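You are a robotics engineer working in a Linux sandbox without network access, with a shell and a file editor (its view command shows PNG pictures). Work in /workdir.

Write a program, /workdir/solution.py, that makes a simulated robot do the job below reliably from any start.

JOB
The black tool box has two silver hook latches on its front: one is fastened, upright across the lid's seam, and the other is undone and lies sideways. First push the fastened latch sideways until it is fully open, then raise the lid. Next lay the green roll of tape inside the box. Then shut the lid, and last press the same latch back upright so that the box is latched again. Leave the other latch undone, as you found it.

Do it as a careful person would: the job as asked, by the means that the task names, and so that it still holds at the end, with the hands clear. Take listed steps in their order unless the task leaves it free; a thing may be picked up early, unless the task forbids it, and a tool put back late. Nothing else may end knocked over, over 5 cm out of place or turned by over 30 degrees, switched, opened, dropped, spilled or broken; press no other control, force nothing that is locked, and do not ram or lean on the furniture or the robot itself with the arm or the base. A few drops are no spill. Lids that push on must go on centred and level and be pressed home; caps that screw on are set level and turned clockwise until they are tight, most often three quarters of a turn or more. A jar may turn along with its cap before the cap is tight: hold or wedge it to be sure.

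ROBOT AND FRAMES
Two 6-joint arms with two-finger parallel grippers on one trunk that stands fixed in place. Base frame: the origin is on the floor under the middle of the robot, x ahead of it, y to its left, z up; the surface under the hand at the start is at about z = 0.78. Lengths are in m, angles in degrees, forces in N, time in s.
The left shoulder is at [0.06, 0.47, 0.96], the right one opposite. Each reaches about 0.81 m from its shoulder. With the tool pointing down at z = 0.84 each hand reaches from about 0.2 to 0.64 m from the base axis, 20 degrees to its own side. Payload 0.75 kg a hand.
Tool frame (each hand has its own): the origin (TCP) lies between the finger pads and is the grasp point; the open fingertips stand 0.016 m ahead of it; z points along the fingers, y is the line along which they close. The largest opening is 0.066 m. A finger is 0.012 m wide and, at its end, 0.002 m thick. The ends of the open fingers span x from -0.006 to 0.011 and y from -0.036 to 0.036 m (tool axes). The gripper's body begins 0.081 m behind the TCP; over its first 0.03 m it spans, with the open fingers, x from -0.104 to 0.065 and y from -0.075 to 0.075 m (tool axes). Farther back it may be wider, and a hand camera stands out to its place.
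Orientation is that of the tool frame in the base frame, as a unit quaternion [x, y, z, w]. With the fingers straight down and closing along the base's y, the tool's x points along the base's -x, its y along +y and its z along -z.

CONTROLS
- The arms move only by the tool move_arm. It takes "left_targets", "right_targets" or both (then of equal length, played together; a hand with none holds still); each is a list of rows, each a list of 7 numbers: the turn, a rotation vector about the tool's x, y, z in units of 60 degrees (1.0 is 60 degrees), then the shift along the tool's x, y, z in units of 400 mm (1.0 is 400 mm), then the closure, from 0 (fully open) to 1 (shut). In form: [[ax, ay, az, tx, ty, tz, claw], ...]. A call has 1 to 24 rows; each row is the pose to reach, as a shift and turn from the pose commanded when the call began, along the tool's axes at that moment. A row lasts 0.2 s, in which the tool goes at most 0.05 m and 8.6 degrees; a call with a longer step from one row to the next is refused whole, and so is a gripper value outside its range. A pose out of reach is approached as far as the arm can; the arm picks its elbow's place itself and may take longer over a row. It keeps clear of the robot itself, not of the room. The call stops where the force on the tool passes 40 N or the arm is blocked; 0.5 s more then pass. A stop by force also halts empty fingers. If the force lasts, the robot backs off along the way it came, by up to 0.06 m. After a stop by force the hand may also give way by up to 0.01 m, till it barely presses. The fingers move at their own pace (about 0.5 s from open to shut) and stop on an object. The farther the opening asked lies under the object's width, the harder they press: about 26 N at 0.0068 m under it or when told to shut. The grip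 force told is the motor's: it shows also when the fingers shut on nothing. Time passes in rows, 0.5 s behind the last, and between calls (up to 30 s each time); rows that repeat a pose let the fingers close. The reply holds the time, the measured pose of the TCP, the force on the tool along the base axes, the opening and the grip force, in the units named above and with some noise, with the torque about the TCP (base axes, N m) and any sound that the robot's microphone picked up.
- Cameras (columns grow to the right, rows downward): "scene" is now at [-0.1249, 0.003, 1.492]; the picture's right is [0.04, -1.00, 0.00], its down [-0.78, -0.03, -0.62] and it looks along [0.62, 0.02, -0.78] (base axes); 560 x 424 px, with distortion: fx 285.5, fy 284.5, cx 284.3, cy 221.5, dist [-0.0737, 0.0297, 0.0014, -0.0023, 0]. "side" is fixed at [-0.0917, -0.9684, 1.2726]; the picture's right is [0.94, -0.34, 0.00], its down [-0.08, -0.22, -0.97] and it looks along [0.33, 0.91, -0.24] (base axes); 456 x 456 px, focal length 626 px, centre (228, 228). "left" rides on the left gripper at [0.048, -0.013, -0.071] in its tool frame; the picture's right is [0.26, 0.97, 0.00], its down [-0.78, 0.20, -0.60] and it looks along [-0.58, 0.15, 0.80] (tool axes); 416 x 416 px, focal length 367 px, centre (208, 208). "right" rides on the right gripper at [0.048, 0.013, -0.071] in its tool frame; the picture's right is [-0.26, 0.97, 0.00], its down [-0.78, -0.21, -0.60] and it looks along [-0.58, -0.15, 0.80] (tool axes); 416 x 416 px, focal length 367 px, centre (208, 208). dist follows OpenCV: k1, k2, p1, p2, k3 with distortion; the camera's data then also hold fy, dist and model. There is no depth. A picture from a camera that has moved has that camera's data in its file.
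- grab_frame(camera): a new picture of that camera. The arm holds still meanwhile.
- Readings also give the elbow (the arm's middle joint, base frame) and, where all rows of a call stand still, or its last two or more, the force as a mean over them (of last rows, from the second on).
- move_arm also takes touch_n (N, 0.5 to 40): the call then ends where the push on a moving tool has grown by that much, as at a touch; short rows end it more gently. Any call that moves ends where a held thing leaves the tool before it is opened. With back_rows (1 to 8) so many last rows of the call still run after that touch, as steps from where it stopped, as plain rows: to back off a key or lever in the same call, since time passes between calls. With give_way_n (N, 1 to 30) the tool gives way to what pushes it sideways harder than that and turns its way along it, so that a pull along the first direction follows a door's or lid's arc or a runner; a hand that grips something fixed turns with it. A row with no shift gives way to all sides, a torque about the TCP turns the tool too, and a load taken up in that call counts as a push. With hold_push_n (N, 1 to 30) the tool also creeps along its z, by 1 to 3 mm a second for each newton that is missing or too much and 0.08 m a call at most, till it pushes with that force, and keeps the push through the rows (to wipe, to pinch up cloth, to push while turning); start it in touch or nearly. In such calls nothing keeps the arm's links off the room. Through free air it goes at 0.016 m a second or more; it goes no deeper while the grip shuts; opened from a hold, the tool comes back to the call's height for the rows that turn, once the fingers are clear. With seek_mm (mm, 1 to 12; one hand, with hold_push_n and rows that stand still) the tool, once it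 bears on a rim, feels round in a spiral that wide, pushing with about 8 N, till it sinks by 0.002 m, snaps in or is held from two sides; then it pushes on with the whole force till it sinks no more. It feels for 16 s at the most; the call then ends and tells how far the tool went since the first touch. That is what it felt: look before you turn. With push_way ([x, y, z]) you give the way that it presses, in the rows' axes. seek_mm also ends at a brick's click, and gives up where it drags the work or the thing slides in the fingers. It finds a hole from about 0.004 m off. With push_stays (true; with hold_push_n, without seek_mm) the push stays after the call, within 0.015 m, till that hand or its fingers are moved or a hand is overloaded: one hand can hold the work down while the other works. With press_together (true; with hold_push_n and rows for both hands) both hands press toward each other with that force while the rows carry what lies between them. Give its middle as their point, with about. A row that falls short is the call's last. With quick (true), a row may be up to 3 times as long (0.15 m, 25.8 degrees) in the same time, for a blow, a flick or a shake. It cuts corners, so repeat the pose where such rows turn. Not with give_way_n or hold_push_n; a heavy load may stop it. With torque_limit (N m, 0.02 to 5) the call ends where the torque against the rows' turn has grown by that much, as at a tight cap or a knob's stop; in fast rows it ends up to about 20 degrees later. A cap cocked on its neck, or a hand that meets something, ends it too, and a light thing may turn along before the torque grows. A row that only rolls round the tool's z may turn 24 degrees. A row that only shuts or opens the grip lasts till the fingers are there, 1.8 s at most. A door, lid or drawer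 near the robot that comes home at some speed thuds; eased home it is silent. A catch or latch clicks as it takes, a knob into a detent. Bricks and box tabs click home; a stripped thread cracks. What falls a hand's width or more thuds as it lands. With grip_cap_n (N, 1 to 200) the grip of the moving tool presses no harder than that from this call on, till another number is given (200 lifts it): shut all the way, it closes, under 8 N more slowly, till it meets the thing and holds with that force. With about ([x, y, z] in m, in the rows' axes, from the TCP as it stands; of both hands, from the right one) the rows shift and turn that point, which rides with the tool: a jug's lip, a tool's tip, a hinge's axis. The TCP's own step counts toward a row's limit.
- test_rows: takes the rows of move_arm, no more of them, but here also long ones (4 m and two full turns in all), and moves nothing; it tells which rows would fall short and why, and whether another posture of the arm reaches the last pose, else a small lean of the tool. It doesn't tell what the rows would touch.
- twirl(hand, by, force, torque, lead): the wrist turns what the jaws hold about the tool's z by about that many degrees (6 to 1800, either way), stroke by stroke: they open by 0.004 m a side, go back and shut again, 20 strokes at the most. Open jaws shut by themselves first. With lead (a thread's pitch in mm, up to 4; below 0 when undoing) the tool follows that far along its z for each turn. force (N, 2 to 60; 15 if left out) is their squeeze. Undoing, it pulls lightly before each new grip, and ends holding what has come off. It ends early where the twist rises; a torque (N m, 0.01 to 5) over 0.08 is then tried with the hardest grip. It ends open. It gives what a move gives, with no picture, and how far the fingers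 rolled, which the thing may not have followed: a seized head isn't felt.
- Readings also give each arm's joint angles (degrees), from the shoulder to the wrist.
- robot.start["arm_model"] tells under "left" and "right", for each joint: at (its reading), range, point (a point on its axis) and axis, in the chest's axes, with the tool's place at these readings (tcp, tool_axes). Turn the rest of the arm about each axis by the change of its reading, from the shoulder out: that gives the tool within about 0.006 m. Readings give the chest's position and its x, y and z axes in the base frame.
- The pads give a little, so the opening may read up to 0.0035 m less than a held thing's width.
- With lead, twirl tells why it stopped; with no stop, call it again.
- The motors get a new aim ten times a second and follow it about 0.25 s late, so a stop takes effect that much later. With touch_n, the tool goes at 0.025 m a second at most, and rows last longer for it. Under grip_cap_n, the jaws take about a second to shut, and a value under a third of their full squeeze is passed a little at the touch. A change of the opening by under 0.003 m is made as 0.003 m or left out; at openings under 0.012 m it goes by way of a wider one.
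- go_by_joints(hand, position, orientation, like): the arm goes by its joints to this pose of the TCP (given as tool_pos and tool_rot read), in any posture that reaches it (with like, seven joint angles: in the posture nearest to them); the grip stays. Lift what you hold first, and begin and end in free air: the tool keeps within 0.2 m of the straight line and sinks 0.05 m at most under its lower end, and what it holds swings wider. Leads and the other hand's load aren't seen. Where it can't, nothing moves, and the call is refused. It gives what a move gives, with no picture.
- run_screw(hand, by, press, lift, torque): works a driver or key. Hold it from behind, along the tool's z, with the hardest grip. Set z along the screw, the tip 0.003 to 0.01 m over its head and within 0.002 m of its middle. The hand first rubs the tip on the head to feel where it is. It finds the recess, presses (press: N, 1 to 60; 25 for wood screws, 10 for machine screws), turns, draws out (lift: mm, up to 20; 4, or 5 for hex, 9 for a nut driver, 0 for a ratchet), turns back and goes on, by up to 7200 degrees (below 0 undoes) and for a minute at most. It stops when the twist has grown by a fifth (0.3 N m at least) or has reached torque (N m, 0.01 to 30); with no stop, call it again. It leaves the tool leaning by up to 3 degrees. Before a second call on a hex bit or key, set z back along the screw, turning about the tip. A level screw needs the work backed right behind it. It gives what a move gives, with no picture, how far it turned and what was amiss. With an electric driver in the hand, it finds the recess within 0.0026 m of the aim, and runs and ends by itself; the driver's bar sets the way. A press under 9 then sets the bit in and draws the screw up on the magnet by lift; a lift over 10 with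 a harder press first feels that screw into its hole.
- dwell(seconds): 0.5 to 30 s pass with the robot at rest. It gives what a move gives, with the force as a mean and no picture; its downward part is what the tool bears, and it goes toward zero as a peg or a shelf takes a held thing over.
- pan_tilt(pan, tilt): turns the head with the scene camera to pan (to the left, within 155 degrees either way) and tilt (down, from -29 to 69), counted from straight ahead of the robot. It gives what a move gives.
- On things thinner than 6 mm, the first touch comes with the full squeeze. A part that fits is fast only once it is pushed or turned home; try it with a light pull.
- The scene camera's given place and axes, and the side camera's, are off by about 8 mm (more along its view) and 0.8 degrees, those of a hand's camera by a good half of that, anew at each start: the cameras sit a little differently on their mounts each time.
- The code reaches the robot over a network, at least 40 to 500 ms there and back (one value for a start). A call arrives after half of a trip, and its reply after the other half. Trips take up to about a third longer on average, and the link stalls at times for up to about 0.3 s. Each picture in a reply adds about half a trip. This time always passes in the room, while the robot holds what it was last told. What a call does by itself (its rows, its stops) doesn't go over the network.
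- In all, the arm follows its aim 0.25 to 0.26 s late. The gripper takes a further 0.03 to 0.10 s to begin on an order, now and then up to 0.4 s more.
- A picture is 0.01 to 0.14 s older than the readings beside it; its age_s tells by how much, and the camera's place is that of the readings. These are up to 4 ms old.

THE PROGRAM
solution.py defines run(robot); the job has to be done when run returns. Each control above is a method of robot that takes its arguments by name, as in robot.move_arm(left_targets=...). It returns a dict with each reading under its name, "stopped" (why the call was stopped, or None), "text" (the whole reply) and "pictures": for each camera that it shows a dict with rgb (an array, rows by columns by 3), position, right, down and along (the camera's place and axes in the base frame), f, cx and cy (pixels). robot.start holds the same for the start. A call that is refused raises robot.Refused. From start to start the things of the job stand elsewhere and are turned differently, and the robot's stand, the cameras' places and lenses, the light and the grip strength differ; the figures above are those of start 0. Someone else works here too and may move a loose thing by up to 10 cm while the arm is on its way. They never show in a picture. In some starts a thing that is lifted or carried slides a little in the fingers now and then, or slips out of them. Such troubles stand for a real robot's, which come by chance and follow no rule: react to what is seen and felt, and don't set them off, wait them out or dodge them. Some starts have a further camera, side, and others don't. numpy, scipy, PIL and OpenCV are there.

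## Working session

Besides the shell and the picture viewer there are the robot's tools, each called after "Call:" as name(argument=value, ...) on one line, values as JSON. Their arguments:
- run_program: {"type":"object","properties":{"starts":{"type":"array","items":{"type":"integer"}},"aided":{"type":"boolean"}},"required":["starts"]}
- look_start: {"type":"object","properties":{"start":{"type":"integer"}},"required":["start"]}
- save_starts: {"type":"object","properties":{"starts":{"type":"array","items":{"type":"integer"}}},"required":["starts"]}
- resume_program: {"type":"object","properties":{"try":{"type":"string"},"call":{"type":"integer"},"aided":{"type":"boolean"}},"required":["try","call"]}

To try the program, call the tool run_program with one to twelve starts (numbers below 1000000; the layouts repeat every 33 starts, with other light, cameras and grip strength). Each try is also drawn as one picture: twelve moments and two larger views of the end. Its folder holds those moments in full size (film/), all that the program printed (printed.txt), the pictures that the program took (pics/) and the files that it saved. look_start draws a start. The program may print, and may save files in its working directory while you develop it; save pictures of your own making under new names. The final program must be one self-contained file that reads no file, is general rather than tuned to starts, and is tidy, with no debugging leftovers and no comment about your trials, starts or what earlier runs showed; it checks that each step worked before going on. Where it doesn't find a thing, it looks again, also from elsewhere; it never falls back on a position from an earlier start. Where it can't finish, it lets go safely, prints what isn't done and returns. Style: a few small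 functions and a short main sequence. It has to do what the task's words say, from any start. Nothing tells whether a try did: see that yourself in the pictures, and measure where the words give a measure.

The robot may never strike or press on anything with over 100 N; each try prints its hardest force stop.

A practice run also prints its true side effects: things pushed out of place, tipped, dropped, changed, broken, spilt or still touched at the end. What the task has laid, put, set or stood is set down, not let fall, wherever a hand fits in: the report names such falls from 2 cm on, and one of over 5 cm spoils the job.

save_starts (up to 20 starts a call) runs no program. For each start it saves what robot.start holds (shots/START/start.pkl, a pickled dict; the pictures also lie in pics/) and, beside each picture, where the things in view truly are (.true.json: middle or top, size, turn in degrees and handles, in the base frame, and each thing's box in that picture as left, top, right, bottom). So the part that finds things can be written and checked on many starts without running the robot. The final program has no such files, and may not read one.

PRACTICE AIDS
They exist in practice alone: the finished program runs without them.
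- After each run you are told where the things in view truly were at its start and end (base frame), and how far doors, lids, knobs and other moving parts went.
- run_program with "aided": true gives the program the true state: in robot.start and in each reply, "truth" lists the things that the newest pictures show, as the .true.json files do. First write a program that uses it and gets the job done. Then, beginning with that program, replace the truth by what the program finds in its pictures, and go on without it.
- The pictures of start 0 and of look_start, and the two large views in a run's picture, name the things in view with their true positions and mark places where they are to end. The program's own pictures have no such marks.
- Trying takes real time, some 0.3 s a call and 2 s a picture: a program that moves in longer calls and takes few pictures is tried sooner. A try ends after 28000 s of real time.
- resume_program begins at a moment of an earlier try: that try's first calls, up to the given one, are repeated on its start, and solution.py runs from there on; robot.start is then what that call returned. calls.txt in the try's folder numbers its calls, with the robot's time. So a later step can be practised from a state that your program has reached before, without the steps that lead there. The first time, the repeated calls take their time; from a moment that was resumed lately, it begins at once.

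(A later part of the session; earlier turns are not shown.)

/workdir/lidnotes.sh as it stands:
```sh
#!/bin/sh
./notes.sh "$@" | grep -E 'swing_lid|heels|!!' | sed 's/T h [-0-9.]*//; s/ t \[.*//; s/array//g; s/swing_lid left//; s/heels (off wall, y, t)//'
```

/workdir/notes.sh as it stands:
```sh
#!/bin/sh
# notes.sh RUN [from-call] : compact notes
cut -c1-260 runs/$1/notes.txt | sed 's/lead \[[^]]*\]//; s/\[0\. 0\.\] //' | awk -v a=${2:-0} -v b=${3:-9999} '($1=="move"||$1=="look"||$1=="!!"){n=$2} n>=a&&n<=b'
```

```bash
cd /workdir && ./lidnotes.sh 015_start18 44 48; ./lidnotes.sh 015_start18 130 156; echo; ./lidnotes.sh 015_start29 180 203; echo; ./lidnotes.sh 015_start12 105 146; echo; ./lidnotes.sh 015_start3 150 172
```

```text
move 44  err [ 5.3 -1.2  0.9] F [ 3.3 13.1  6.4] w 65.9   l -0.0 b [0.373, 0.061] -90.0
move 45  err [-0.9  0.2 -0.5] F [ 0.3 -4.3  4.1] w 65.9   l -0.0 b [0.373, 0.061] -90.0
  look 46  match 0.78  shift [-3.  -3.5  3.2] [-0.3] [378.5  62.4   0.3] 0.5s  l -0.0 b [0.373, 0.061] -90.0
      [([ 62.7,  10.5, -21.1]), ([58.8, 11.4, 44.7])]
   !! 47 move_arm ["left hand out of reach, approached as far as the arm can: row 2 (row 2: the arm would meet the robot's body; short by 0.005 m and 0.0 degrees)"]
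move 47  err [-5.9  0.3 -0.7] F [-1.2 -1.5  4.4] w 65.9   l -0.0 b [0.373, 0.061] -90.0
move 48  err [-0.1  0.8 -1. ] F [-0.7 10.4  4.7] w 65.9   l -0.0 b [0.373, 0.061] -90.0
move 131  err [ -1.9 -10.1 -16.8] F [-22.5  15.2 -14. ] w 65.9   l 105.0 b [0.373, 0.061] -90.0
move 132  err [ 2.2 -0.5 -4.6] F [ 3.6 -3.1 -5.4] w 65.9   l 105.0 b [0.373, 0.061] -90.0
move 133  err [-2.1  0.7 -0.9] F [ 1.   0.1 -5.5] w 65.9   l 105.0 b [0.373, 0.061] -90.0
  look 134  match 0.69  shift [-2.5  2.9  0.5] [104.9] [376.4  59.3  -0.4] [363.2   3.8] 1.3s  l 105.0 b [0.373, 0.061] -90.0
      [([  2.3,  34. , -41.6]), ([47.6, 34.7,  6.3])]
move 135  err [-0.8 -1.2  5.6] F [-2.2  2.8  1.7] w 65.9   l 105.0 b [0.373, 0.061] -90.0
move 136  err [-2.1  1.2 -4.8] F [-16.4  11.6 -10.8] w 65.9   l 105.0 b [0.373, 0.061] -90.0
move 137  err [ 1.1 -1.   4.6] F [-21.5  17.  -12.5] w 65.9   l 105.0 b [0.373, 0.061] -90.0
move 138  err [-0.1  1.  -4.4] F [-17.8  12.2 -10.5] w 65.9   l 105.0 b [0.373, 0.061] -90.0
  look 139  match 0.80  shift [ 0.8 -2.8 -1.9] [104.9] [375.7  59.8  -0.2] [362.9   4. ] 0.5s  l 105.0 b [0.373, 0.061] -90.0
      [([-18.1,  14.3, -19.1]), ([27.4, 13.6, 28.6])]
move 141  err [ 1.  -1.1  3.8] F [-21.4  17.9 -11.4] w 30.1   l 105.0 b [0.373, 0.061] -90.0
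move 142  err [ 0.1  0.8 -1.5] F [-10.3   7.2  -3.2] w 30.1   l 105.0 b [0.373, 0.061] -90.0
move 143  err [ 0.4 -2.2 -4.3] F [ 28.5 -20.   13.2] w 30.1   l 105.0 b [0.373, 0.061] -90.0
move 144  err [ 1.1  1.4 -0.3] F [ -2.2   0.9 -10.8] w 30.1   l 105.0 b [0.373, 0.061] -90.0
move 145  err [0.5 0.6 2.2] F [ 23.1 -16.7   9.9] w 30.2   l 95.1 b [0.373, 0.061] -90.0
  look 146  match 0.74  shift [-0.4 -1.   1. ] [94.4] [375.9  59.7  -0.2] [363.   4.] 1.2s  l 95.0 b [0.373, 0.061] -90.0
      [([-6.6, -0.4, -7.8]), ([ 9.3, -0.4, 18. ])]
move 147  err [-0.8  0.2  2.8] F [ 16.3 -14.4   8.6] w 30.1   l 82.1 b [0.373, 0.061] -90.0
  look 148  match 0.73  shift [-0.2  1.8 -0.4] [81.7] [375.8  59.2  -0.1] [362.9   4. ] 1.2s  l 82.1 b [0.373, 0.061] -90.0
      [([  0.8,   1.8, -14.5]), ([ 8.6,  1.9, 14.5])]
move 149  err [-1.7 -0.8  2.3] F [ 15.5 -15.    8.6] w 30.1   l 69.2 b [0.373, 0.061] -90.0
  look 150  match 0.90  shift [0.9 0.3 0.1] [104.9] [375.7  59.3  -0.1] [362.9   4.1] 1.8s  l 69.2 b [0.373, 0.061] -90.0
      [([ -45.5,   -0.5, -140.5]), ([ -25.6,   -0.6, -117.9])]
   !! 152 move_arm ['heard: thud']

move 182  err [  0.3  -1.2 -10.7] F [-19.   10.8 -12. ] w 65.9   l 105.0 b [0.371, 0.094] -91.0
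move 183  err [ 1.8 -1.5 -6.3] F [12.1 -6.9  1.1] w 65.9   l 105.0 b [0.371, 0.094] -91.0
move 184  err [-0.7  0.7  3.2] F [ 0.3  0.7 -8.9] w 65.9   l 105.0 b [0.371, 0.094] -91.0
move 185  err [ 0.9 -0.4  4. ] F [ 3.4 -3.1  7.8] w 65.9   l 105.0 b [0.371, 0.094] -91.0
move 186  err [-1.5  2.  -1.6] F [-6.1  3.6 -1.7] w 65.9   l 105.0 b [0.371, 0.094] -91.0
  look 187  match 0.71  shift [3.7 4.6 2.6] [103.4] [381.6  81.3  -2.3] [367.2  24.7] 1.4s  l 105.0 b [0.371, 0.094] -91.0
      [([  6.2,  37.3, -33.1]), ([51.3, 37.7, 15. ])]
move 188  err [-0.3 -0.4  1.1] F [-16.9  11.5  -9.1] w 65.9   l 105.0 b [0.371, 0.094] -91.0
  look 189  match 0.70  shift [ 0.6 -1.7 -0.1] [103.5] [381.5  81.4  -2.3] [367.1  24.7] 1.4s  l 105.0 b [0.371, 0.094] -91.0
      [([-10.7,  13.5, -19.4]), ([34.9, 13.4, 28.2])]
move 191  err [-0.5 -0.5 -0.4] F [-19.6  14.7  -9.7] w 30.1   l 105.0 b [0.371, 0.094] -91.0
move 192  err [ 2.3  0.3 -3.3] F [ 17.5 -11.4   6.1] w 30.2   l 95.8 b [0.371, 0.094] -91.0
  look 193  match 0.74  shift [ 0.6 -0.8 -1.6] [94.2] [381.5  81.4  -2.3] [367.2  24.6] 1.2s  l 95.8 b [0.371, 0.094] -91.0
      [([-13.9,  -0.4,  -7.3]), ([ 1.3, -0.5, 18.8])]
move 194  err [ 0.2 -0.1 -0.2] F [ 18.8 -13.6   9.2] w 30.1   l 82.7 b [0.371, 0.094] -91.0
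  look 195  match 0.77  shift [-0.8  2.6  0.5] [81.2] [381.7  80.6  -2.2] [367.1  24.6] 0.5s  l 82.7 b [0.371, 0.094] -91.0
      [([ -0.8,   2.5, -15.4]), ([ 6.4,  2.6, 13.8])]
move 196  err [-1.3  0.3  2.2] F [ 14.  -13.1   8.2] w 30.1   l 69.9 b [0.371, 0.094] -91.0
  look 197  match 0.78  shift [ 0.3  1.7 -0.6] [68.4] [381.4  79.9  -1.8] [367.1  24.7] 0.5s  l 69.9 b [0.371, 0.094] -91.0
      [([  4.9,   2.1, -17.5]), ([ 7.9,  1.7, 12.5])]
move 198  err [-2.1 -1.3  1.8] F [  8.3 -14.    3.9] w 30.1   l 51.4 b [0.371, 0.094] -91.0
  look 199  match 0.76  shift [4.2 1.4 2.4] [103.5] [380.6  80.3  -1.8] [367.1  24.7] 2.4s  l 51.4 b [0.371, 0.094] -91.0
      [([ -75.8,   -0. , -170. ]), ([ -52.1,    0.5, -151.6])]
   !! 200 move_arm ['heard: thud']

move 105  err [ 1.2 -3.7 -7.2] F [-16.2   8.1 -10.2] w 66.0   l 105.0 b [0.347, 0.137] -91.0
move 106  err [ 1.1  0.3 -0.9] F [ 17.8 -10.6  10.9] w 66.0   l 105.0 b [0.347, 0.137] -91.0
  look 107  match 0.84  shift [-4.3  0.7 -1.3] [104.8] [338.6 131.7  -1.3] [328.2  77.5] 0.4s  l 105.0 b [0.347, 0.137] -91.0
      [([  1.4,  32. , -45.6]), ([47.1, 31.4,  2. ])]
move 108  err [-1.9 -1.1  1.9] F [-7.1  4.9 -2.8] w 66.0   l 105.0 b [0.347, 0.137] -91.0
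  look 109  match 0.72  shift [-0.2 -0.  -0. ] [104.9] [338.7 131.5  -1.3] [328.3  77.5] 1.2s  l 105.0 b [0.347, 0.137] -91.0
      [([-10.6,  14.5, -29.3]), ([36.1, 14.4, 17.4])]
move 111  err [-0.2  2.8 -0.2] F [-14.1  11.5  -6.8] w 30.3   l 105.0 b [0.347, 0.137] -91.0
move 112  err [-0.1  0.6 -2. ] F [-15.   10.9  -7.7] w 30.2   l 105.0 b [0.347, 0.137] -91.0
move 113  err [-0.2 -2.1 -0.8] F [-16.3  11.2  -8.9] w 30.0   l 105.0 b [0.347, 0.137] -91.0
move 114  err [-0.2  0.2  2.6] F [ 0.4 -1.7 -5.5] w 30.0   l 105.0 b [0.347, 0.137] -91.0
move 115  err [2.5 0.5 0.5] F [ 17.4 -10.9   7.8] w 30.3   l 93.9 b [0.347, 0.137] -91.0
  look 116  match 0.77  shift [ 0.8  0.3 -0.1] [94.3] [338.7 131.3  -1.3] [328.3  77.4] 1.1s  l 93.9 b [0.347, 0.137] -91.0
      [([-8.6,  0.9, -9. ]), ([ 7.2,  1. , 16.8])]
move 117  err [-0.7 -0.9  1.5] F [13.8 -9.6  7.9] w 30.2   l 80.4 b [0.347, 0.137] -91.0
  look 118  match 0.75  shift [0.7 0.3 3.1] [105.4] [338.7 131.3  -1.4] [328.4  77.4] 1.0s  l 80.4 b [0.347, 0.137] -91.0
      [([ -21.9,   -0.7, -102. ]), ([ -3.1,  -0.6, -78.4])]
move 126  err [ 4.4 -1.4 -8.8] F [-16.    7.9 -10.5] w 66.0   l 105.0 b [0.346, 0.137] -91.0
move 127  err [-0.2 -2.9 -1. ] F [15.  -7.5  7.6] w 66.0   l 105.0 b [0.346, 0.137] -91.0
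move 128  err [ 0.1  0.5 -0.7] F [17.3 -9.5  8.3] w 66.0   l 105.0 b [0.346, 0.137] -91.0
  look 129  match 0.80  shift [-2.  -0.3 -3.4] [104.7] [337.5 132.   -1.5] [328.3  77.3] 0.4s  l 105.0 b [0.346, 0.137] -91.0
      [([ -0.3,  31.1, -42.2]), ([45.1, 30.8,  5.8])]
move 130  err [-1.1 -0.7  1.2] F [-10.4   8.9  -5.6] w 66.0   l 105.0 b [0.346, 0.137] -91.0
  look 131  match 0.66  shift [-0.3  0.3  0.5] [104.7] [337.6 131.9  -1.5] [328.4  77.3] 1.4s  l 105.0 b [0.346, 0.137] -91.0
      [([-10.7,  15. , -26.3]), ([36.2, 15.2, 20.1])]
move 133  err [-1.8  0.1  0.5] F [-15.   10.   -7.4] w 30.0   l 105.0 b [0.346, 0.137] -91.0
move 134  err [1.1 0.7 0.2] F [-17.2   9.4 -10.3] w 30.0   l 105.0 b [0.346, 0.137] -91.0
move 135  err [2.8 1.7 0.5] F [ 18.2 -10.4   7. ] w 30.3   l 94.4 b [0.346, 0.137] -91.0
  look 136  match 0.79  shift [ 1.1  0.9 -0.3] [94.7] [337.6 131.8  -1.5] [328.4  77.3] 0.5s  l 94.4 b [0.346, 0.137] -91.0
      [([-8.9,  2.7, -8.9]), ([ 7.1,  2.9, 16.9])]
move 137  err [-1.4 -1.5  2.9] F [15.3 -9.6  7.3] w 30.2   l 80.8 b [0.346, 0.137] -91.0
  look 138  match 0.78  shift [-0.9  0.6  2.2] [81.2] [337.8 131.3  -1.5] [328.4  77.3] 0.8s  l 80.8 b [0.346, 0.137] -91.0
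      [([  4.2,  -1.3, -16.9]), ([11.6, -1.1, 12.4])]
move 139  err [-2.7 -2.1  1.9] F [ 11.4 -10.4   8.2] w 30.0   l 67.7 b [0.346, 0.137] -91.0
  look 140  match 0.83  shift [-0.2 -0.1  0.8] [105.5] [337.8 131.2  -1.4] [328.4  77.3] 1.9s  l 67.7 b [0.346, 0.137] -91.0
      [([ -48.9,   -2.4, -146.3]), ([ -28.5,   -2.4, -124.2])]
   !! 141 move_arm ['heard: thud']

  look 150  match 0.75  shift [ 1.5 -2.8 -0.7] [103.6] [337.3 154.2  -8.6] [319.   95.9] 2.0s  l 105.0 b [0.34, 0.161] -98.0
      [([  2.8,  26.5, -33.9]), ([48.2, 26.5, 14.1])]
move 151  err [-2.4 -0.3  1.6] F [-2.   2.2  2.9] w 66.1   l 105.0 b [0.34, 0.161] -98.0
  look 152  match 0.76  shift [-0.4  2.4  1.3] [103.6] [337.4 154.2  -8.6] [319.   95.9] 1.4s  l 105.0 b [0.34, 0.161] -98.0
      [([ -9.5,  17.6, -24.3]), ([36. , 17.4, 23.6])]
move 154  err [ 0.6 -0.9 -0.4] F [-14.2   9.4  -7. ] w 30.0   l 105.0 b [0.34, 0.161] -98.0
move 155  err [ 0.4  0.4 -2.3] F [ 17.9 -10.5   4.7] w 30.2   l 93.9 b [0.34, 0.161] -98.0
  look 156  match 0.71  shift [ 0.6  2.5 -2.4] [93.3] [337.3 153.5  -8.5] [319.   95.9] 1.4s  l 93.9 b [0.34, 0.161] -98.0
      [([-13.7,   3. ,  -6.9]), ([ 0.8,  3.2, 19.5])]
move 157  err [-0.2  2.   2.1] F [14.8 -8.9  6. ] w 30.2   l 81.7 b [0.34, 0.161] -98.0
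  look 158  match 0.66  shift [-0.6  1.   1.6] [81.] [337.3 152.7  -8.3] [319.   95.9] 1.2s  l 81.7 b [0.34, 0.161] -98.0
      [([  2.5,   2.8, -15.1]), ([10. ,  2.8, 14.1])]
move 159  err [-1.6 -1.9  2.8] F [13.2 -8.8  7.8] w 30.0   l 68.8 b [0.34, 0.161] -98.0
  look 160  match 0.77  shift [-0.5  1.1  1. ] [68.2] [337.2 152.2  -8.2] [319.   95.9] 1.3s  l 68.8 b [0.34, 0.161] -98.0
      [([  7.4,  -1. , -17.1]), ([10.1, -1.2, 12.7])]
move 161  err [-0.6  0.4 -0.1] F [  7.6 -10.    6. ] w 30.2   l 50.1 b [0.34, 0.161] -98.0
  look 162  match 0.75  shift [1.8 1.1 2. ] [105.6] [337.  152.3  -8.2] [319.   95.9] 1.1s  l 50.1 b [0.34, 0.161] -98.0
      [([ -84.7,    1.4, -175. ]), ([ -60. ,    1.6, -157.6])]
```

```bash
cd /workdir && for r in 3 13 18 25 29 12; do echo == $r; ./notes.sh 015_start$r | grep -E '^move.*box_held' | sed 's/ t \[.*//'; done
```

```text
== 3
move 11 box_held right err [-4.6  4.4 -0.4] F [ -6.6 -11.6  -5. ] w 66.1  T h 0.0 l -0.0 b [0.334, 0.165] -99.0
move 14 box_held right err [ 0.9 -3.1 -2. ] F [-0.4 -0.1  4.8] w 0.0  T h 0.0 l -0.0 b [0.334, 0.165] -99.0
move 15 box_held right err [-0.2  2.2  2.8] F [ 3.4  3.1 11.2] w 0.0  T h 0.0 l -0.0 b [0.334, 0.165] -99.0
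move 16 box_held right err [0.4 2.  8.7] F [10.4 16.6  6.9] w 0.0  T h 0.0 l -0.0 b [0.334, 0.165] -99.0
move 17 box_held right err [0.3 1.8 8.6] F [-7.  -9.2  9.1] w 0.0  T h 0.0 l -0.0 b [0.334, 0.165] -99.0
move 18 box_held right err [0.5 1.7 8.4] F [ 1.7  4.7 25.6] w 0.0  T h 0.0 l -0.0 b [0.334, 0.165] -99.0
move 170 box_held right err [-1.6  0.  -3.1] F [ -8.4 -12.8  -5.3] w 66.1  T h 90.0 l -0.0 b [0.34, 0.161] -98.0
move 173 box_held right err [-0.7 -1.  -3.3] F [-4.4 -4.8  3.4] w 0.0  T h 90.0 l -0.0 b [0.34, 0.161] -98.0
move 174 box_held right err [0.2 2.1 3. ] F [-0.2  1.9  9.2] w 0.0  T h 90.0 l -0.0 b [0.34, 0.161] -98.0
move 175 box_held right err [1.5 3.8 8.8] F [ 4.3  7.3 16.7] w 0.0  T h 90.0 l -0.0 b [0.34, 0.161] -98.0
move 176 box_held right err [1.2 3.5 8.9] F [ 4.9 11.  13.5] w 0.0  T h 90.0 l -0.0 b [0.34, 0.161] -98.0
move 177 box_held right err [0.9 2.6 8.8] F [ 5.2 12.2 16.8] w 0.0  T h 90.0 l -0.0 b [0.339, 0.161] -98.0
move 178 box_held right err [0.9 1.9 8.5] F [ 1.5  6.4 18.2] w 0.0  T h 90.0 l -0.0 b [0.339, 0.16] -98.0
move 179 box_held right err [1.8 0.5 8.9] F [ 0.4 -1.8 -0.2] w 0.0  T h 90.0 l -0.0 b [0.339, 0.16] -98.0
move 185 box_held right err [-2.5  5.1 -4.1] F [ -7.9 -12.4  -6.4] w 65.5  T h 90.0 l -0.0 b [0.339, 0.16] -98.0
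move 188 box_held right err [ 3.3 -2.9 -0.5] F [1.  0.5 6.3] w 0.0  T h 90.0 l -0.0 b [0.339, 0.16] -98.0
move 189 box_held right err [-0.   1.5  2.8] F [ 4.8  2.9 12.4] w 0.0  T h 90.0 l -0.0 b [0.339, 0.16] -98.0
move 190 box_held right err [1.1 3.2 8.7] F [ 4.   7.3 17.8] w 0.0  T h 90.0 l -0.0 b [0.339, 0.16] -98.0
move 191 box_held right err [0.9 2.5 9. ] F [ 2.7  8.4 13.4] w 0.0  T h 90.0 l -0.0 b [0.339, 0.16] -98.0
move 192 box_held right err [0.8 2.1 8.9] F [ 3.   8.6 16.4] w 0.0  T h 90.0 l -0.0 b [0.339, 0.16] -98.0
move 193 box_held right err [0.7 2.  8.9] F [ 9.3 18.1 28.1] w 0.0  T h 90.0 l -0.0 b [0.339, 0.159] -98.0
== 13
move 12 box_held right err [-1.1  3.6 -9. ] F [-14.4 -22.3 -12.9] w 66.1  T h 0.0 l -0.0 b [0.387, 0.221] -97.0
move 15 box_held right err [-0.8 -0.5  0.1] F [-15.1 -22.5  -5.9] w 0.0  T h 0.0 l -0.0 b [0.387, 0.221] -97.0
move 16 box_held right err [0.5 0.7 0.6] F [ 9.9 15.4 14.1] w 0.0  T h 0.0 l -0.0 b [0.387, 0.221] -97.0
move 17 box_held right err [0.8 1.1 6.5] F [15.3 23.8  7.8] w 0.0  T h 0.0 l -0.0 b [0.387, 0.221] -97.0
move 18 box_held right err [0.7 0.9 6.6] F [11.7 17.6 14.3] w 0.0  T h 0.0 l -0.0 b [0.387, 0.221] -97.0
move 19 box_held right err [0.6 0.8 6.7] F [-4.7 -8.   5.6] w 0.0  T h 0.0 l -0.0 b [0.387, 0.221] -97.0
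move 20 box_held right err [0.7 0.7 6.5] F [ 6.   9.9 20.4] w 0.0  T h 0.0 l -0.0 b [0.387, 0.221] -97.0
== 18
move 11 box_held right err [ 0.1 -1.  -5.7] F [-13.6  -8.4  -8.6] w 65.9  T h 0.0 l -0.0 b [0.375, 0.063] -90.0
move 14 box_held right err [-2.   1.5  1. ] F [ 0.8 -1.1  4.8] w 0.0  T h 0.0 l -0.0 b [0.375, 0.063] -90.0
move 15 box_held right err [1.5 0.8 0.5] F [ 4.1  3.5 11.7] w 0.0  T h 0.0 l -0.0 b [0.375, 0.063] -90.0
move 16 box_held right err [1.8 1.8 6.6] F [11.  11.3  2.4] w 0.0  T h 0.0 l -0.0 b [0.375, 0.063] -90.0
move 17 box_held right err [1.7 1.6 6.7] F [10.1  6.7 15.9] w 0.0  T h 0.0 l -0.0 b [0.375, 0.063] -90.0
move 18 box_held right err [1.7 1.5 6.7] F [12.3 10.1 18. ] w 0.0  T h 0.0 l -0.0 b [0.375, 0.063] -90.0
move 19 box_held right err [1.6 1.4 6.8] F [12.8  9.5 21.6] w 0.0  T h 0.0 l -0.0 b [0.375, 0.063] -90.0
move 158 box_held right err [ 1.5 -0.5 -3.6] F [-12.9  -8.6  -7.4] w 65.9  T h 89.2 l -0.0 b [0.374, 0.061] -90.0
move 161 box_held right err [1.4 0.8 1.4] F [2.2 0.7 7.8] w 0.0  T h 89.2 l -0.0 b [0.374, 0.061] -90.0
move 162 box_held right err [ 0.7 -0.8  3. ] F [ 4.7  2.3 15.4] w 0.0  T h 89.2 l -0.0 b [0.374, 0.061] -90.0
move 163 box_held right err [1.6 0.9 9. ] F [ 4.3  0.  20.2] w 0.0  T h 89.2 l -0.0 b [0.374, 0.061] -90.0
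== 25
move 11 box_held right err [-10.1  12.7  -8.3] F [-17.3 -17.5 -12.3] w 66.0  T h 0.0 l -0.0 b [0.37, 0.143] -75.0
move 14 box_held right err [ 0.9 -2.3 -0.6] F [2.5 3.  6.4] w 0.0  T h 0.0 l -0.0 b [0.37, 0.143] -75.0
move 15 box_held right err [1.4 1.2 4.4] F [ 1.  -1.7  9.1] w 0.0  T h 0.0 l -0.0 b [0.37, 0.143] -75.0
move 16 box_held right err [ 1.7  3.1 10.3] F [15.1 12.5 11.3] w 0.0  T h 0.0 l -0.0 b [0.37, 0.143] -75.0
move 17 box_held right err [ 1.6  3.  10.2] F [14.8 13.2 23.9] w 0.0  T h 0.0 l -0.0 b [0.37, 0.143] -75.0
== 29
move 11 box_held right err [-4.8  5.5 -6.1] F [ -9.8 -12.2  -7.4] w 65.9  T h 0.0 l -0.0 b [0.346, 0.106] -94.0
move 14 box_held right err [ 0.3 -0.9 -1.2] F [1.4 0.4 6.2] w 0.0  T h 0.0 l -0.0 b [0.346, 0.106] -94.0
move 15 box_held right err [-1.4  2.6  0.9] F [3.  3.2 7.2] w 0.0  T h 0.0 l -0.0 b [0.346, 0.106] -94.0
move 16 box_held right err [-0.5  2.4  6.6] F [10.1 14.5  5.7] w 0.0  T h 0.0 l -0.0 b [0.346, 0.106] -94.0
move 17 box_held right err [-0.6  2.4  6.6] F [-0.5  4.2  9.8] w 0.0  T h 0.0 l -0.0 b [0.346, 0.106] -94.0
move 18 box_held right err [-0.6  2.3  6.6] F [-3.   4.2 12.4] w 0.0  T h 0.0 l -0.0 b [0.346, 0.106] -94.0
move 19 box_held right err [-0.5  2.3  6.5] F [-4.6  2.5 16.2] w 0.0  T h 0.0 l -0.0 b [0.346, 0.106] -94.0
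move 20 box_held right err [-0.5  2.2  6.5] F [-6.   2.6 18. ] w 0.0  T h 0.0 l -0.0 b [0.346, 0.106] -94.0
move 21 box_held right err [-0.5  2.2  6.4] F [-2.4  6.5 24.8] w 0.0  T h 0.0 l -0.0 b [0.346, 0.106] -94.0
move 207 box_held right err [-0.8  4.1 -5.8] F [-11.5 -12.8  -7.9] w 65.9  T h 90.0 l -0.0 b [0.372, 0.094] -91.0
move 210 box_held right err [-1.   1.2  1. ] F [3.3 2.  7.2] w 0.0  T h 90.0 l -0.0 b [0.372, 0.094] -91.0
move 211 box_held right err [0.5 0.1 1.4] F [ 4.5  4.4 12.6] w 0.0  T h 90.0 l -0.0 b [0.372, 0.094] -91.0
move 212 box_held right err [1.3 1.6 7.4] F [12.4 13.8  6. ] w 0.0  T h 90.0 l -0.0 b [0.372, 0.094] -91.0
move 213 box_held right err [1.2 1.6 7.4] F [ 3.7  3.5 13.8] w 0.0  T h 90.0 l -0.0 b [0.372, 0.094] -91.0
move 214 box_held right err [1.2 1.5 7.4] F [ 0.5  0.8 15.1] w 0.0  T h 90.0 l -0.0 b [0.372, 0.094] -91.0
move 215 box_held right err [0.3 0.5 7.5] F [-3.4 -0.7 15.6] w 0.0  T h 90.0 l -0.0 b [0.371, 0.093] -91.0
move 216 box_held right err [0.4 0.5 7.4] F [ 1.4  2.5 28.3] w 0.0  T h 90.0 l -0.0 b [0.371, 0.093] -91.0
== 12
move 11 box_held right err [-1.5 -2.2 -2.1] F [-10.5 -12.1  -9.2] w 66.0  T h 0.0 l -0.0 b [0.348, 0.137] -91.0
move 14 box_held right err [-1.4  0.2 -2.8] F [2.6 2.5 7.2] w 0.0  T h 0.0 l -0.0 b [0.348, 0.137] -91.0
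move 15 box_held right err [ 1.9 -0.1  1. ] F [0.8 3.4 6.6] w 0.0  T h 0.0 l -0.0 b [0.348, 0.137] -91.0
move 16 box_held right err [1.9 1.7 3.8] F [13.8 14.3  3.4] w 0.0  T h 0.0 l -0.0 b [0.348, 0.137] -91.0
move 17 box_held right err [1.1 1.1 3.2] F [ 0.  -2.   5.5] w 0.0  T h 0.0 l -0.0 b [0.348, 0.137] -91.0
move 18 box_held right err [0.3 0.7 3.2] F [1.8 0.6 6.7] w 0.0  T h 0.0 l -0.0 b [0.348, 0.137] -91.0
move 19 box_held right err [-0.1  0.6  3.3] F [2.1 0.2 9.5] w 0.0  T h 0.0 l -0.0 b [0.348, 0.137] -91.0
move 20 box_held right err [0.1 0.7 3.2] F [ 6.2  5.4 17.7] w 0.0  T h 0.0 l -0.0 b [0.348, 0.137] -91.0
move 21 box_held right err [0.1 0.6 3. ] F [ 6.7  7.5 20.6] w 0.0  T h 0.0 l -0.0 b [0.348, 0.137] -91.0
move 148 box_held right err [-4.5  1.8 -3.7] F [-10.  -12.   -6.9] w 66.0  T h 90.0 l -0.0 b [0.346, 0.137] -91.0
move 151 box_held right err [ 0.4 -0.8  0.1] F [-0.6 -0.8  5.8] w 0.0  T h 90.0 l -0.0 b [0.346, 0.137] -91.0
move 152 box_held right err [-1.1  2.3  0.3] F [4.5 3.7 9.5] w 0.0  T h 90.0 l -0.0 b [0.346, 0.137] -91.0
move 153 box_held right err [-0.2  3.4  6.3] F [ 9.4 15.9  6.4] w 0.0  T h 90.0 l -0.0 b [0.346, 0.137] -91.0
move 154 box_held right err [-0.4  3.3  5.8] F [ 9.2 17.9 16. ] w 0.0  T h 90.0 l -0.0 b [0.346, 0.136] -91.0
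move 155 box_held right err [-0.7  1.3  5.7] F [-2.   5.2 12.8] w 0.0  T h 90.0 l -0.0 b [0.345, 0.135] -91.0
move 156 box_held right err [-0.6  1.2  5.6] F [-0.5  5.  16.4] w 0.0  T h 90.0 l -0.0 b [0.345, 0.135] -91.0
move 157 box_held right err [-0.6  1.4  5.4] F [-6.1  2.2 19.2] w 0.0  T h 90.0 l -0.0 b [0.345, 0.135] -91.0
move 158 box_held right err [-0.7  1.4  5.3] F [ 2.6 11.6 27.2] w 0.0  T h 90.0 l -0.0 b [0.345, 0.135] -91.0
```

```bash
cd /workdir && ./notes.sh 015_start13 112 185 | sed 's/T h [-0-9.]* l [-0-9.]* b [^t]*//' ; echo; ./notes.sh 015_start18 72 130 | sed 's/T h [-0-9.]* l [-0-9.]* b [^t]*//'
```

```text
  look 114 survey scene match 0.87  shift  [104.4] [386.5 223.   -7.4] 0.5s t [0.459, -0.141, 0.789] 0
CHECKPOINT 4 114
  look 116 survey scene match 0.86  shift  [104.6] [386.3 223.   -7.4] 0.4s t [0.459, -0.141, 0.789] 0
     tape 117 scene True [ 458. -142.] t [0.459, -0.141, 0.789] 0
move 118 pick_tape right err [-1.6  2.  -4.9] F [3.9 2.1 7.2] w 66.1  t [0.459, -0.141, 0.789] 0
  look 119 pick_tape right match 0.99  shift [-0.3 -0.2 -0.7] [104.6] [386.2 222.9  -7.4] [ 458.7 -141.9] 0.1s t [0.459, -0.141, 0.789] 0
     tape 119 right True [ 458.7 -141.9] t [0.459, -0.141, 0.789] 0
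move 120 pick_tape right err [-3.6  4.4 -0.4] F [3.6 1.9 5.9] w 66.1  t [0.459, -0.141, 0.789] 0
move 121 pick_tape right err [-0.5 -0.5 -2. ] F [11.2  5.5 -5.2] w 66.1  t [0.459, -0.141, 0.789] 0
move 122 pick_tape right err [-0.5 -0.9 -0.4] F [-3.5 -0.4 -8.6] w 66.1  t [0.459, -0.141, 0.789] 0
  look 123 pick_tape right match 0.95  shift [ 3.  -0.2  3. ] [104.6] [385.7 222.3  -7.5] [ 457.3 -141.1] 0.1s t [0.459, -0.141, 0.789] 0
     tape 123 right True [ 457.3 -141.1] t [0.459, -0.141, 0.789] 0
move 124 pick_tape right err [2.2 0.2 3.8] F [-12.8  -7.5   8. ] w 66.1  t [0.428, -0.19, 0.79] 0
move 125 pick_tape right err [2.3 1.6 3.8] F [-10.3  -4.6   7.5] w 65.8  t [0.428, -0.189, 0.79] 0
move 126 pick_tape right err [2.5 1.6 3.7] F [ 2.5 -1.3 11.8] w 66.1  t [0.428, -0.189, 0.789] 0
move 127 pick_tape right err [2.5 1.3 3.6] F [ 5.9 -0.8 15.8] w 66.1  t [0.428, -0.189, 0.789] 0
  look 128 pick_tape right match 0.99  shift [ 0.1  0.1 -0.3] [104.6] [385.8 222.3  -7.5] [ 428.2 -187.6] 0.2s t [0.428, -0.189, 0.789] 0
     tape 128 right True [ 428.2 -187.6] t [0.428, -0.189, 0.789] 0
move 129 at_work right err [-1.1  0.1 -8.5] F [-0.9  0.9 -8.6] w 66.1  t [0.426, -0.188, 0.789] 0
move 130 at_work right err [ 0.5 -1.9  4.4] F [9.8 6.3 6.1] w 66.1  t [0.426, -0.188, 0.789] 0
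  look 132 survey scene match 0.87  shift  [104.4] [386.7 222.2  -7.4] [ 428.2 -187.6] 0.5s t [0.426, -0.188, 0.789] 0
     tape 133 scene True [ 424. -190.] t [0.426, -0.188, 0.789] 0
move 134 pick_tape right err [ 1.1  3.7 -6.2] F [3.4 1.8 7.3] w 66.1  t [0.426, -0.188, 0.789] 0
  look 135 pick_tape right match 0.99  shift [-0.5 -0.8 -1.1] [104.4] [386.6 222.2  -7.4] [ 423.7 -189.7] 0.1s t [0.426, -0.188, 0.789] 0
     tape 135 right True [ 423.7 -189.7] t [0.426, -0.188, 0.789] 0
move 136 pick_tape right err [-3.7  3.9  0.1] F [3.9 1.9 5.6] w 66.1  t [0.426, -0.188, 0.789] 0
move 137 pick_tape right err [-1.3 -0.3 -0.2] F [13.8  5.7 -6.3] w 66.1  t [0.426, -0.188, 0.789] 0
  look 138 pick_tape right match 0.97  shift [ 1.2 -0.5  1.4] [104.4] [386.6 222.1  -7.4] [ 424.2 -187.6] 0.2s t [0.426, -0.188, 0.789] 0
     tape 138 right True [ 424.2 -187.6] t [0.426, -0.188, 0.789] 0
move 139 pick_tape right err [-2.3  1.  -0.8] F [-8.9 -5.5  4.9] w 66.1  t [0.426, -0.188, 0.789] 0
move 140 pick_tape right err [ 1.6 -0.5 -0.3] F [-9.8 -2.5  5. ] w 66.1  t [0.426, -0.188, 0.789] 0
  look 141 pick_tape right match 0.99  shift [-0.9 -0.9 -0.3] [104.4] [386.5 222.   -7.4] [ 423.9 -187.8] 0.1s t [0.426, -0.188, 0.789] 0
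     tape 141 right True [ 423.9 -187.8] t [0.426, -0.188, 0.789] 0
move 142 pick_tape right err [-0.6  0.2  0. ] F [-10.8  -5.7   5.3] w 66.1  t [0.426, -0.188, 0.789] 0
move 143 pick_tape right err [ 0.1 -0.6 -1.1] F [-11.1  -7.9   4.9] w 66.1  t [0.426, -0.188, 0.789] 0
   !! 145 move_arm ['stopped in row 5 (right hand): the held thing left the tool; the commanded pose is now the measured one']
move 145 lay_in_box right err [ -1.8  -0.1 -81.9] F [-3.1 -2.5 -1.3] w 45.1  t [0.419, -0.194, 0.789] 0
move 146 at_work right err [ 2.1 -0.6 -8.8] F [-1.   0.2 -9.5] w 45.1  t [0.419, -0.194, 0.789] 0
move 147 at_work right err [-1.7  0.4  3.9] F [9.  5.8 6.5] w 45.1  t [0.419, -0.194, 0.789] 0
  look 150 survey scene match 0.86  shift  [104.5] [385.8 222.2  -7.6] [ 423.9 -187.7] 0.5s t [0.419, -0.194, 0.789] 0
     tape 151 scene True [ 418. -196.] t [0.419, -0.194, 0.789] 0
move 152 pick_tape right err [ 0.3 -0.1 -4.6] F [2.8 2.3 6.6] w 66.1  t [0.419, -0.194, 0.789] 0
  look 153 pick_tape right match 0.99  shift [-0.3 -0.8 -0.9] [104.5] [385.8 222.2  -7.6] [ 416.9 -197.7] 0.2s t [0.419, -0.194, 0.789] 0
     tape 153 right True [ 416.9 -197.7] t [0.419, -0.194, 0.789] 0
move 154 pick_tape right err [-0.8  1.5 -0.1] F [4.1 1.6 5.9] w 66.1  t [0.419, -0.194, 0.789] 0
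  look 155 pick_tape right match 0.99  shift [ 1.2 -0.3  1.3] [104.5] [385.8 222.2  -7.6] [ 417.3 -195.5] 0.1s t [0.419, -0.194, 0.789] 0
     tape 155 right True [ 417.3 -195.5] t [0.419, -0.194, 0.789] 0
move 156 pick_tape right err [-1.6 -0.9 -0.4] F [-10.9  -5.2   5.6] w 66.1  t [0.419, -0.194, 0.789] 0
  look 157 pick_tape right match 0.99  shift [-0.8 -1.1 -0.4] [104.5] [385.7 222.1  -7.7] [ 417.3 -195.5] 0.2s t [0.419, -0.194, 0.789] 0
     tape 157 right True [ 417.3 -195.5] t [0.419, -0.194, 0.789] 0
move 158 pick_tape right err [2.6 0.7 0.1] F [-12.3  -6.    3.5] w 66.1  t [0.419, -0.194, 0.789] 0
move 159 pick_tape right err [-1.6  0.1  0.1] F [10.7  6.3 -9. ] w 66.1  t [0.419, -0.194, 0.789] 0
move 160 pick_tape right err [ 0.8 -0.2  0.1] F [-3.5 -2.  -6.7] w 66.1  t [0.419, -0.194, 0.789] 0
move 161 pick_tape right err [ 0.5  0.5 -0.4] F [-10.6  -7.3   4.4] w 66.1  t [0.419, -0.194, 0.789] 0
move 163 lay_in_box right err [-3.2 -0.  -2.8] F [-1.   0.3 -9.6] w 60.8  t [0.417, -0.193, 0.957] 0
move 164 lay_in_box right err [ 0.4 -0.  -0. ] F [ -9.9 -16.6  -7.6] w 60.5  t [0.33, -0.095, 0.993] 26
  look 165 lay_in_box right match 0.76  shift [-4.4  2.   0.5] [104.6] [386.3 221.8  -7.3] [ 417.2 -194.5] 1.5s t [0.33, -0.095, 0.993] 26
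move 166 lay_in_box right err [ 2.2 -1.5 -3.3] F [-15.4 -27.8  -3.4] w 59.4  t [0.363, 0.123, 0.897] 0
move 167 lay_in_box right err [ 1.8 -0.4 -0.5] F [-14.4 -27.1  -0.6] w 59.4  t [0.364, 0.134, 0.88] 0
move 168 lay_in_box right err [-2.1  1.7 -0.9] F [0.2 1.4 4.9] w 59.4  t [0.363, 0.164, 0.809] 0
move 169 lay_in_box right err [2.5 0.3 6.6] F [2.4 5.7 7.9] w 59.4  t [0.368, 0.163, 0.793] 0
move 171 lay_in_box right err [ -2.6  -2.8 -10. ] F [12.3 23.   0. ] w 66.1  t [0.367, 0.163, 0.793] 0
move 172 stow_tape right err [-2.7 -1.5  8.6] F [-0.8 -3.4  1.2] w 66.1  t [0.367, 0.163, 0.793] 0
  look 173 stow_tape right match 1.00  shift [-0.2  1.  -5.4] [104.6] [385.9 221.6  -7.4] [368.5 161.9] 0.2s t [0.367, 0.163, 0.793] 0
     tape 173 right True [368.5 161.9] t [0.367, 0.163, 0.793] 0
move 174 at_work right err [ -5.9  -8.8 -18.3] F [ 1.5 -1.1 -6. ] w 66.1  t [0.367, 0.163, 0.793] 0
move 175 at_work right err [ 0.6  3.2 11.6] F [8.9 7.5 6.5] w 66.1  t [0.367, 0.163, 0.793] 0
CHECKPOINT 5 175
  look 177 survey scene match 0.86  shift  [104.7] [385.6 221.9  -7.5] [368.5 161.9] 0.5s t [0.367, 0.163, 0.793] 0
move 179 swing_lid left err [ 6.7 -1.2 -8.5] F [-18.    3.1 -10.7] w 66.1  t [0.367, 0.163, 0.793] 0
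move 180 swing_lid left err [ 0.6 -0.8 -2.7] F [20.7 -5.4  9.2] w 66.1  t [0.367, 0.163, 0.793] 0
  look 181 swing_lid left match 0.79  shift [-1.9 -1.3  4. ] [104.5] [385.7 221.1  -7.2] [368.6 161.9] 0.5s t [0.367, 0.163, 0.793] 0
     heels (off wall, y, t) [array([  4.8,  28.6, -39.8]), array([51.2, 28.6,  7.3])]
move 182 swing_lid left err [-1.   0.3 -0.3] F [-6.5  3.6  0.2] w 66.1  t [0.367, 0.163, 0.793] 0
  look 183 swing_lid left match 0.77  shift [-1.   0.4 -1.3] [104.5] [385.7 220.9  -7.2] [368.6 161.8] 1.5s t [0.367, 0.163, 0.793] 0
     heels (off wall, y, t) [array([-14.1,  16.6, -24.8]), array([31.9, 16.1, 22.7])]
move 185 swing_lid left err [ 0.9 -0.9  5.3] F [-13.6   6.1  -5.3] w 30.0  t [0.367, 0.163, 0.793] 0

  look 72 survey scene match 0.88  shift  [105.2] [376.9  61.2   0.4] 0.5s t [0.41, -0.29, 0.789] 0
CHECKPOINT 4 72
  look 74 survey scene match 0.89  shift  [105.4] [377.1  61.4   0.4] 0.4s t [0.41, -0.29, 0.789] 0
     tape 75 scene True [ 418. -292.] t [0.41, -0.29, 0.789] 0
move 76 pick_tape right err [ 0.5  1.4 -5.4] F [2.1 0.5 6.5] w 65.6  t [0.41, -0.29, 0.789] 0
  look 77 pick_tape right match 1.00  shift [0.6 0.4 1.2] [105.4] [376.5  61.    0.4] [ 419.3 -292.6] 0.1s t [0.41, -0.29, 0.789] 0
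     tape 77 right True [ 419.3 -292.6] t [0.41, -0.29, 0.789] 0
move 78 pick_tape right err [-2.2  2.8 -0.7] F [ 3.5 -0.6  5.8] w 65.6  t [0.41, -0.29, 0.789] 0
move 79 pick_tape right err [ 0.4  0.4 -1.2] F [-12.    0.3   2.1] w 65.6  t [0.41, -0.29, 0.789] 0
  look 80 pick_tape right match 1.00  shift [1.  1.9 3. ] [105.5] [375.1  59.9   0.2] [ 416.  -291.9] 0.1s t [0.41, -0.29, 0.789] 0
     tape 80 right True [ 416.  -291.9] t [0.41, -0.29, 0.789] 0
move 81 pick_tape right err [-0.4  1.1  0.1] F [ 2.7 -0.8  6.3] w 65.6  t [0.41, -0.29, 0.789] 0
  look 82 pick_tape right match 0.99  shift [-0.7 -0.6 -0.2] [105.5] [374.6  59.6   0.1] [ 415.  -291.9] 0.1s t [0.41, -0.29, 0.789] 0
     tape 82 right True [ 415.  -291.9] t [0.41, -0.29, 0.789] 0
move 83 pick_tape right err [0.6 1.4 0.6] F [-10.3  -2.1   5.2] w 65.6  t [0.41, -0.29, 0.789] 0
move 84 pick_tape right err [-0.3 -0.7 -0.2] F [-11.3   0.2   4.1] w 65.6  t [0.41, -0.29, 0.789] 0
move 85 pick_tape right err [ 2.6 -0.4  0.9] F [-10.2  -3.9   4.8] w 65.6  t [0.41, -0.29, 0.789] 0
   !! 87 move_arm ['stopped in row 5 (right hand): the held thing left the tool; the commanded pose is now the measured one']
move 87 lay_in_box right err [ -1.3   0.7 -89.6] F [-0.2  0.2 -0.7] w 44.6  t [0.393, -0.288, 0.789] 0
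move 88 at_work right err [ 2.9 -1.4 -9.3] F [ 0.1 -0.4 -9.5] w 44.6  t [0.393, -0.288, 0.789] 0
move 89 at_work right err [-3.2  0.9  2.7] F [ 3.3  0.6 -7.4] w 44.6  t [0.393, -0.288, 0.789] 0
  look 92 survey scene match 0.88  shift  [105.5] [374.7  59.6   0.1] [ 415.1 -291.9] 0.4s t [0.393, -0.288, 0.789] 0
     tape 93 scene True [ 396. -290.] t [0.393, -0.288, 0.789] 0
move 94 pick_tape right err [ 1.8 -2.9 -0.7] F [1.4 1.1 7.1] w 65.6  t [0.393, -0.288, 0.789] 0
  look 95 pick_tape right match 0.98  shift [-0.3 -0.1 -0.6] [105.5] [374.6  59.5   0.1] [ 396.2 -291.9] 0.1s t [0.393, -0.288, 0.789] 0
     tape 95 right True [ 396.2 -291.9] t [0.393, -0.288, 0.789] 0
move 96 pick_tape right err [-0.3  0.4 -0.8] F [-0.2  1.3  5.6] w 65.6  t [0.393, -0.288, 0.789] 0
  look 97 pick_tape right match 0.99  shift [-0.1 -0.2  0.8] [105.5] [374.6  59.6   0.1] [ 397.4 -290. ] 0.2s t [0.393, -0.288, 0.789] 0
     tape 97 right True [ 397.4 -290. ] t [0.393, -0.288, 0.789] 0
move 98 pick_tape right err [ 1.1 -0.2  0.5] F [-6.5 -2.9  6. ] w 65.6  t [0.33, -0.255, 0.789] 0
  look 99 pick_tape right match 0.20 REJECTED shift [0. 0. 0.] [105.5] [374.6  59.6   0.1] [ 397.4 -290. ] 0.4s t [0.33, -0.255, 0.789] 0
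     tape 99 right False [ 397.4 -290. ] t [0.33, -0.255, 0.789] 0
move 100 at_work right err [-1.5  3.2 -1.4] F [ 0.8  0.5 -8.5] w 65.6  t [0.33, -0.255, 0.789] 0
move 101 at_work right err [1.6 2.  1.2] F [-6.5 -6.9 -9.7] w 65.6  t [0.33, -0.255, 0.789] 0
  look 103 survey scene match 0.86  shift  [105.6] [374.8  59.8  -0. ] [ 397.4 -290. ] 0.4s t [0.33, -0.255, 0.789] 0
     tape 104 scene True [ 332. -258.] t [0.33, -0.255, 0.789] 0
move 105 pick_tape right err [-1.  -2.3  0.6] F [ 1.5 -0.7  7.3] w 65.6  t [0.33, -0.255, 0.789] 0
  look 106 pick_tape right match 0.98  shift [-0.3 -0.1 -0.4] [105.6] [374.8  59.8  -0. ] [ 332.2 -259.2] 0.1s t [0.33, -0.255, 0.789] 0
     tape 106 right True [ 332.2 -259.2] t [0.33, -0.255, 0.789] 0
move 107 pick_tape right err [ 3.2  0.1 -0.5] F [2.5 1.5 4.9] w 65.6  t [0.33, -0.255, 0.789] 0
move 108 pick_tape right err [-1.9  0.7  0.1] F [12.8  0.6 -8.7] w 65.6  t [0.33, -0.255, 0.789] 0
  look 109 pick_tape right match 1.00  shift [ 0.1 -0.2  0.5] [105.6] [374.7  59.7  -0. ] [ 333.4 -257.7] 0.1s t [0.33, -0.255, 0.789] 0
     tape 109 right True [ 333.4 -257.7] t [0.33, -0.255, 0.789] 0
move 110 pick_tape right err [1.5 0.6 1. ] F [-10.2  -4.7   6.2] w 65.6  t [0.33, -0.255, 0.789] 0
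  look 111 pick_tape right match 0.98  shift [-0.5 -0.4 -0.5] [105.6] [374.7  59.6  -0.1] [ 333.4 -257.8] 0.1s t [0.33, -0.255, 0.789] 0
     tape 111 right True [ 333.4 -257.8] t [0.33, -0.255, 0.789] 0
move 112 pick_tape right err [-0.1  0.5 -0.7] F [-9.1 -3.9  6. ] w 65.6  t [0.33, -0.255, 0.789] 0
move 113 pick_tape right err [ 0.5 -1.4 -1.2] F [-8.7 -5.3  5.6] w 65.6  t [0.33, -0.255, 0.789] 0
move 115 lay_in_box right err [-3.1 -2.6 -2.8] F [ 1.6  1.6 -9.8] w 60.0  t [0.328, -0.257, 0.957] 1
move 116 lay_in_box right err [-0.8  0.7  0.7] F [-11.3  -8.   -6.1] w 59.8  t [0.359, -0.257, 0.995] 26
  look 117 lay_in_box right match 0.91  shift [-3.4  3.6  1.4] [105.5] [375.7  59.8  -0.1] [ 331.9 -255.8] 0.5s t [0.36, -0.257, 0.995] 26
move 118 lay_in_box right err [ 3.3  0.3 -3.4] F [ -9.5 -12.6   0.9] w 59.8  t [0.367, -0.035, 0.899] 1
move 119 lay_in_box right err [-0.4  1.8  1.9] F [ -7.5 -10.1   2.7] w 59.8  t [0.363, -0.023, 0.884] 0
move 120 lay_in_box right err [-0.2 -1.5 -0.5] F [0.2 2.1 4.1] w 59.8  t [0.364, -0.027, 0.882] 0
move 121 lay_in_box right err [ 1.5 -0.4 -0.3] F [4.1 2.1 6. ] w 59.8  t [0.365, 0.004, 0.811] 1
move 122 lay_in_box right err [0.8 0.9 4.6] F [-5.9 -6.2  9.6] w 59.8  t [0.364, 0.005, 0.794] 0
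move 124 lay_in_box right err [-0.9  1.6 -6.5] F [12.7 13.  -2.9] w 65.9  t [0.364, 0.005, 0.793] 0
move 125 stow_tape right err [-2.4  0.2  3.4] F [-11.5 -13.7  -6.8] w 65.9  t [0.364, 0.005, 0.793] 0
  look 126 stow_tape right match 1.00  shift [-0.  -0.8 -4.6] [105.5] [376.   59.7  -0.1] [362.9   4. ] 0.1s t [0.364, 0.005, 0.793] 0
     tape 126 right True [362.9   4. ] t [0.364, 0.005, 0.793] 0
move 127 at_work right err [-0.7  0.3 -2.9] F [-12.  -12.7  -9.4] w 65.9  t [0.364, 0.005, 0.793] 0
move 128 at_work right err [-0.8 -0.4  3.2] F [9.8 7.8 6.6] w 65.9  t [0.364, 0.005, 0.793] 0
CHECKPOINT 5 128
  look 130 survey scene match 0.87  shift  [105.6] [375.1  59.8  -0.1] [362.9   4. ] 0.4s t [0.364, 0.005, 0.793] 0
```

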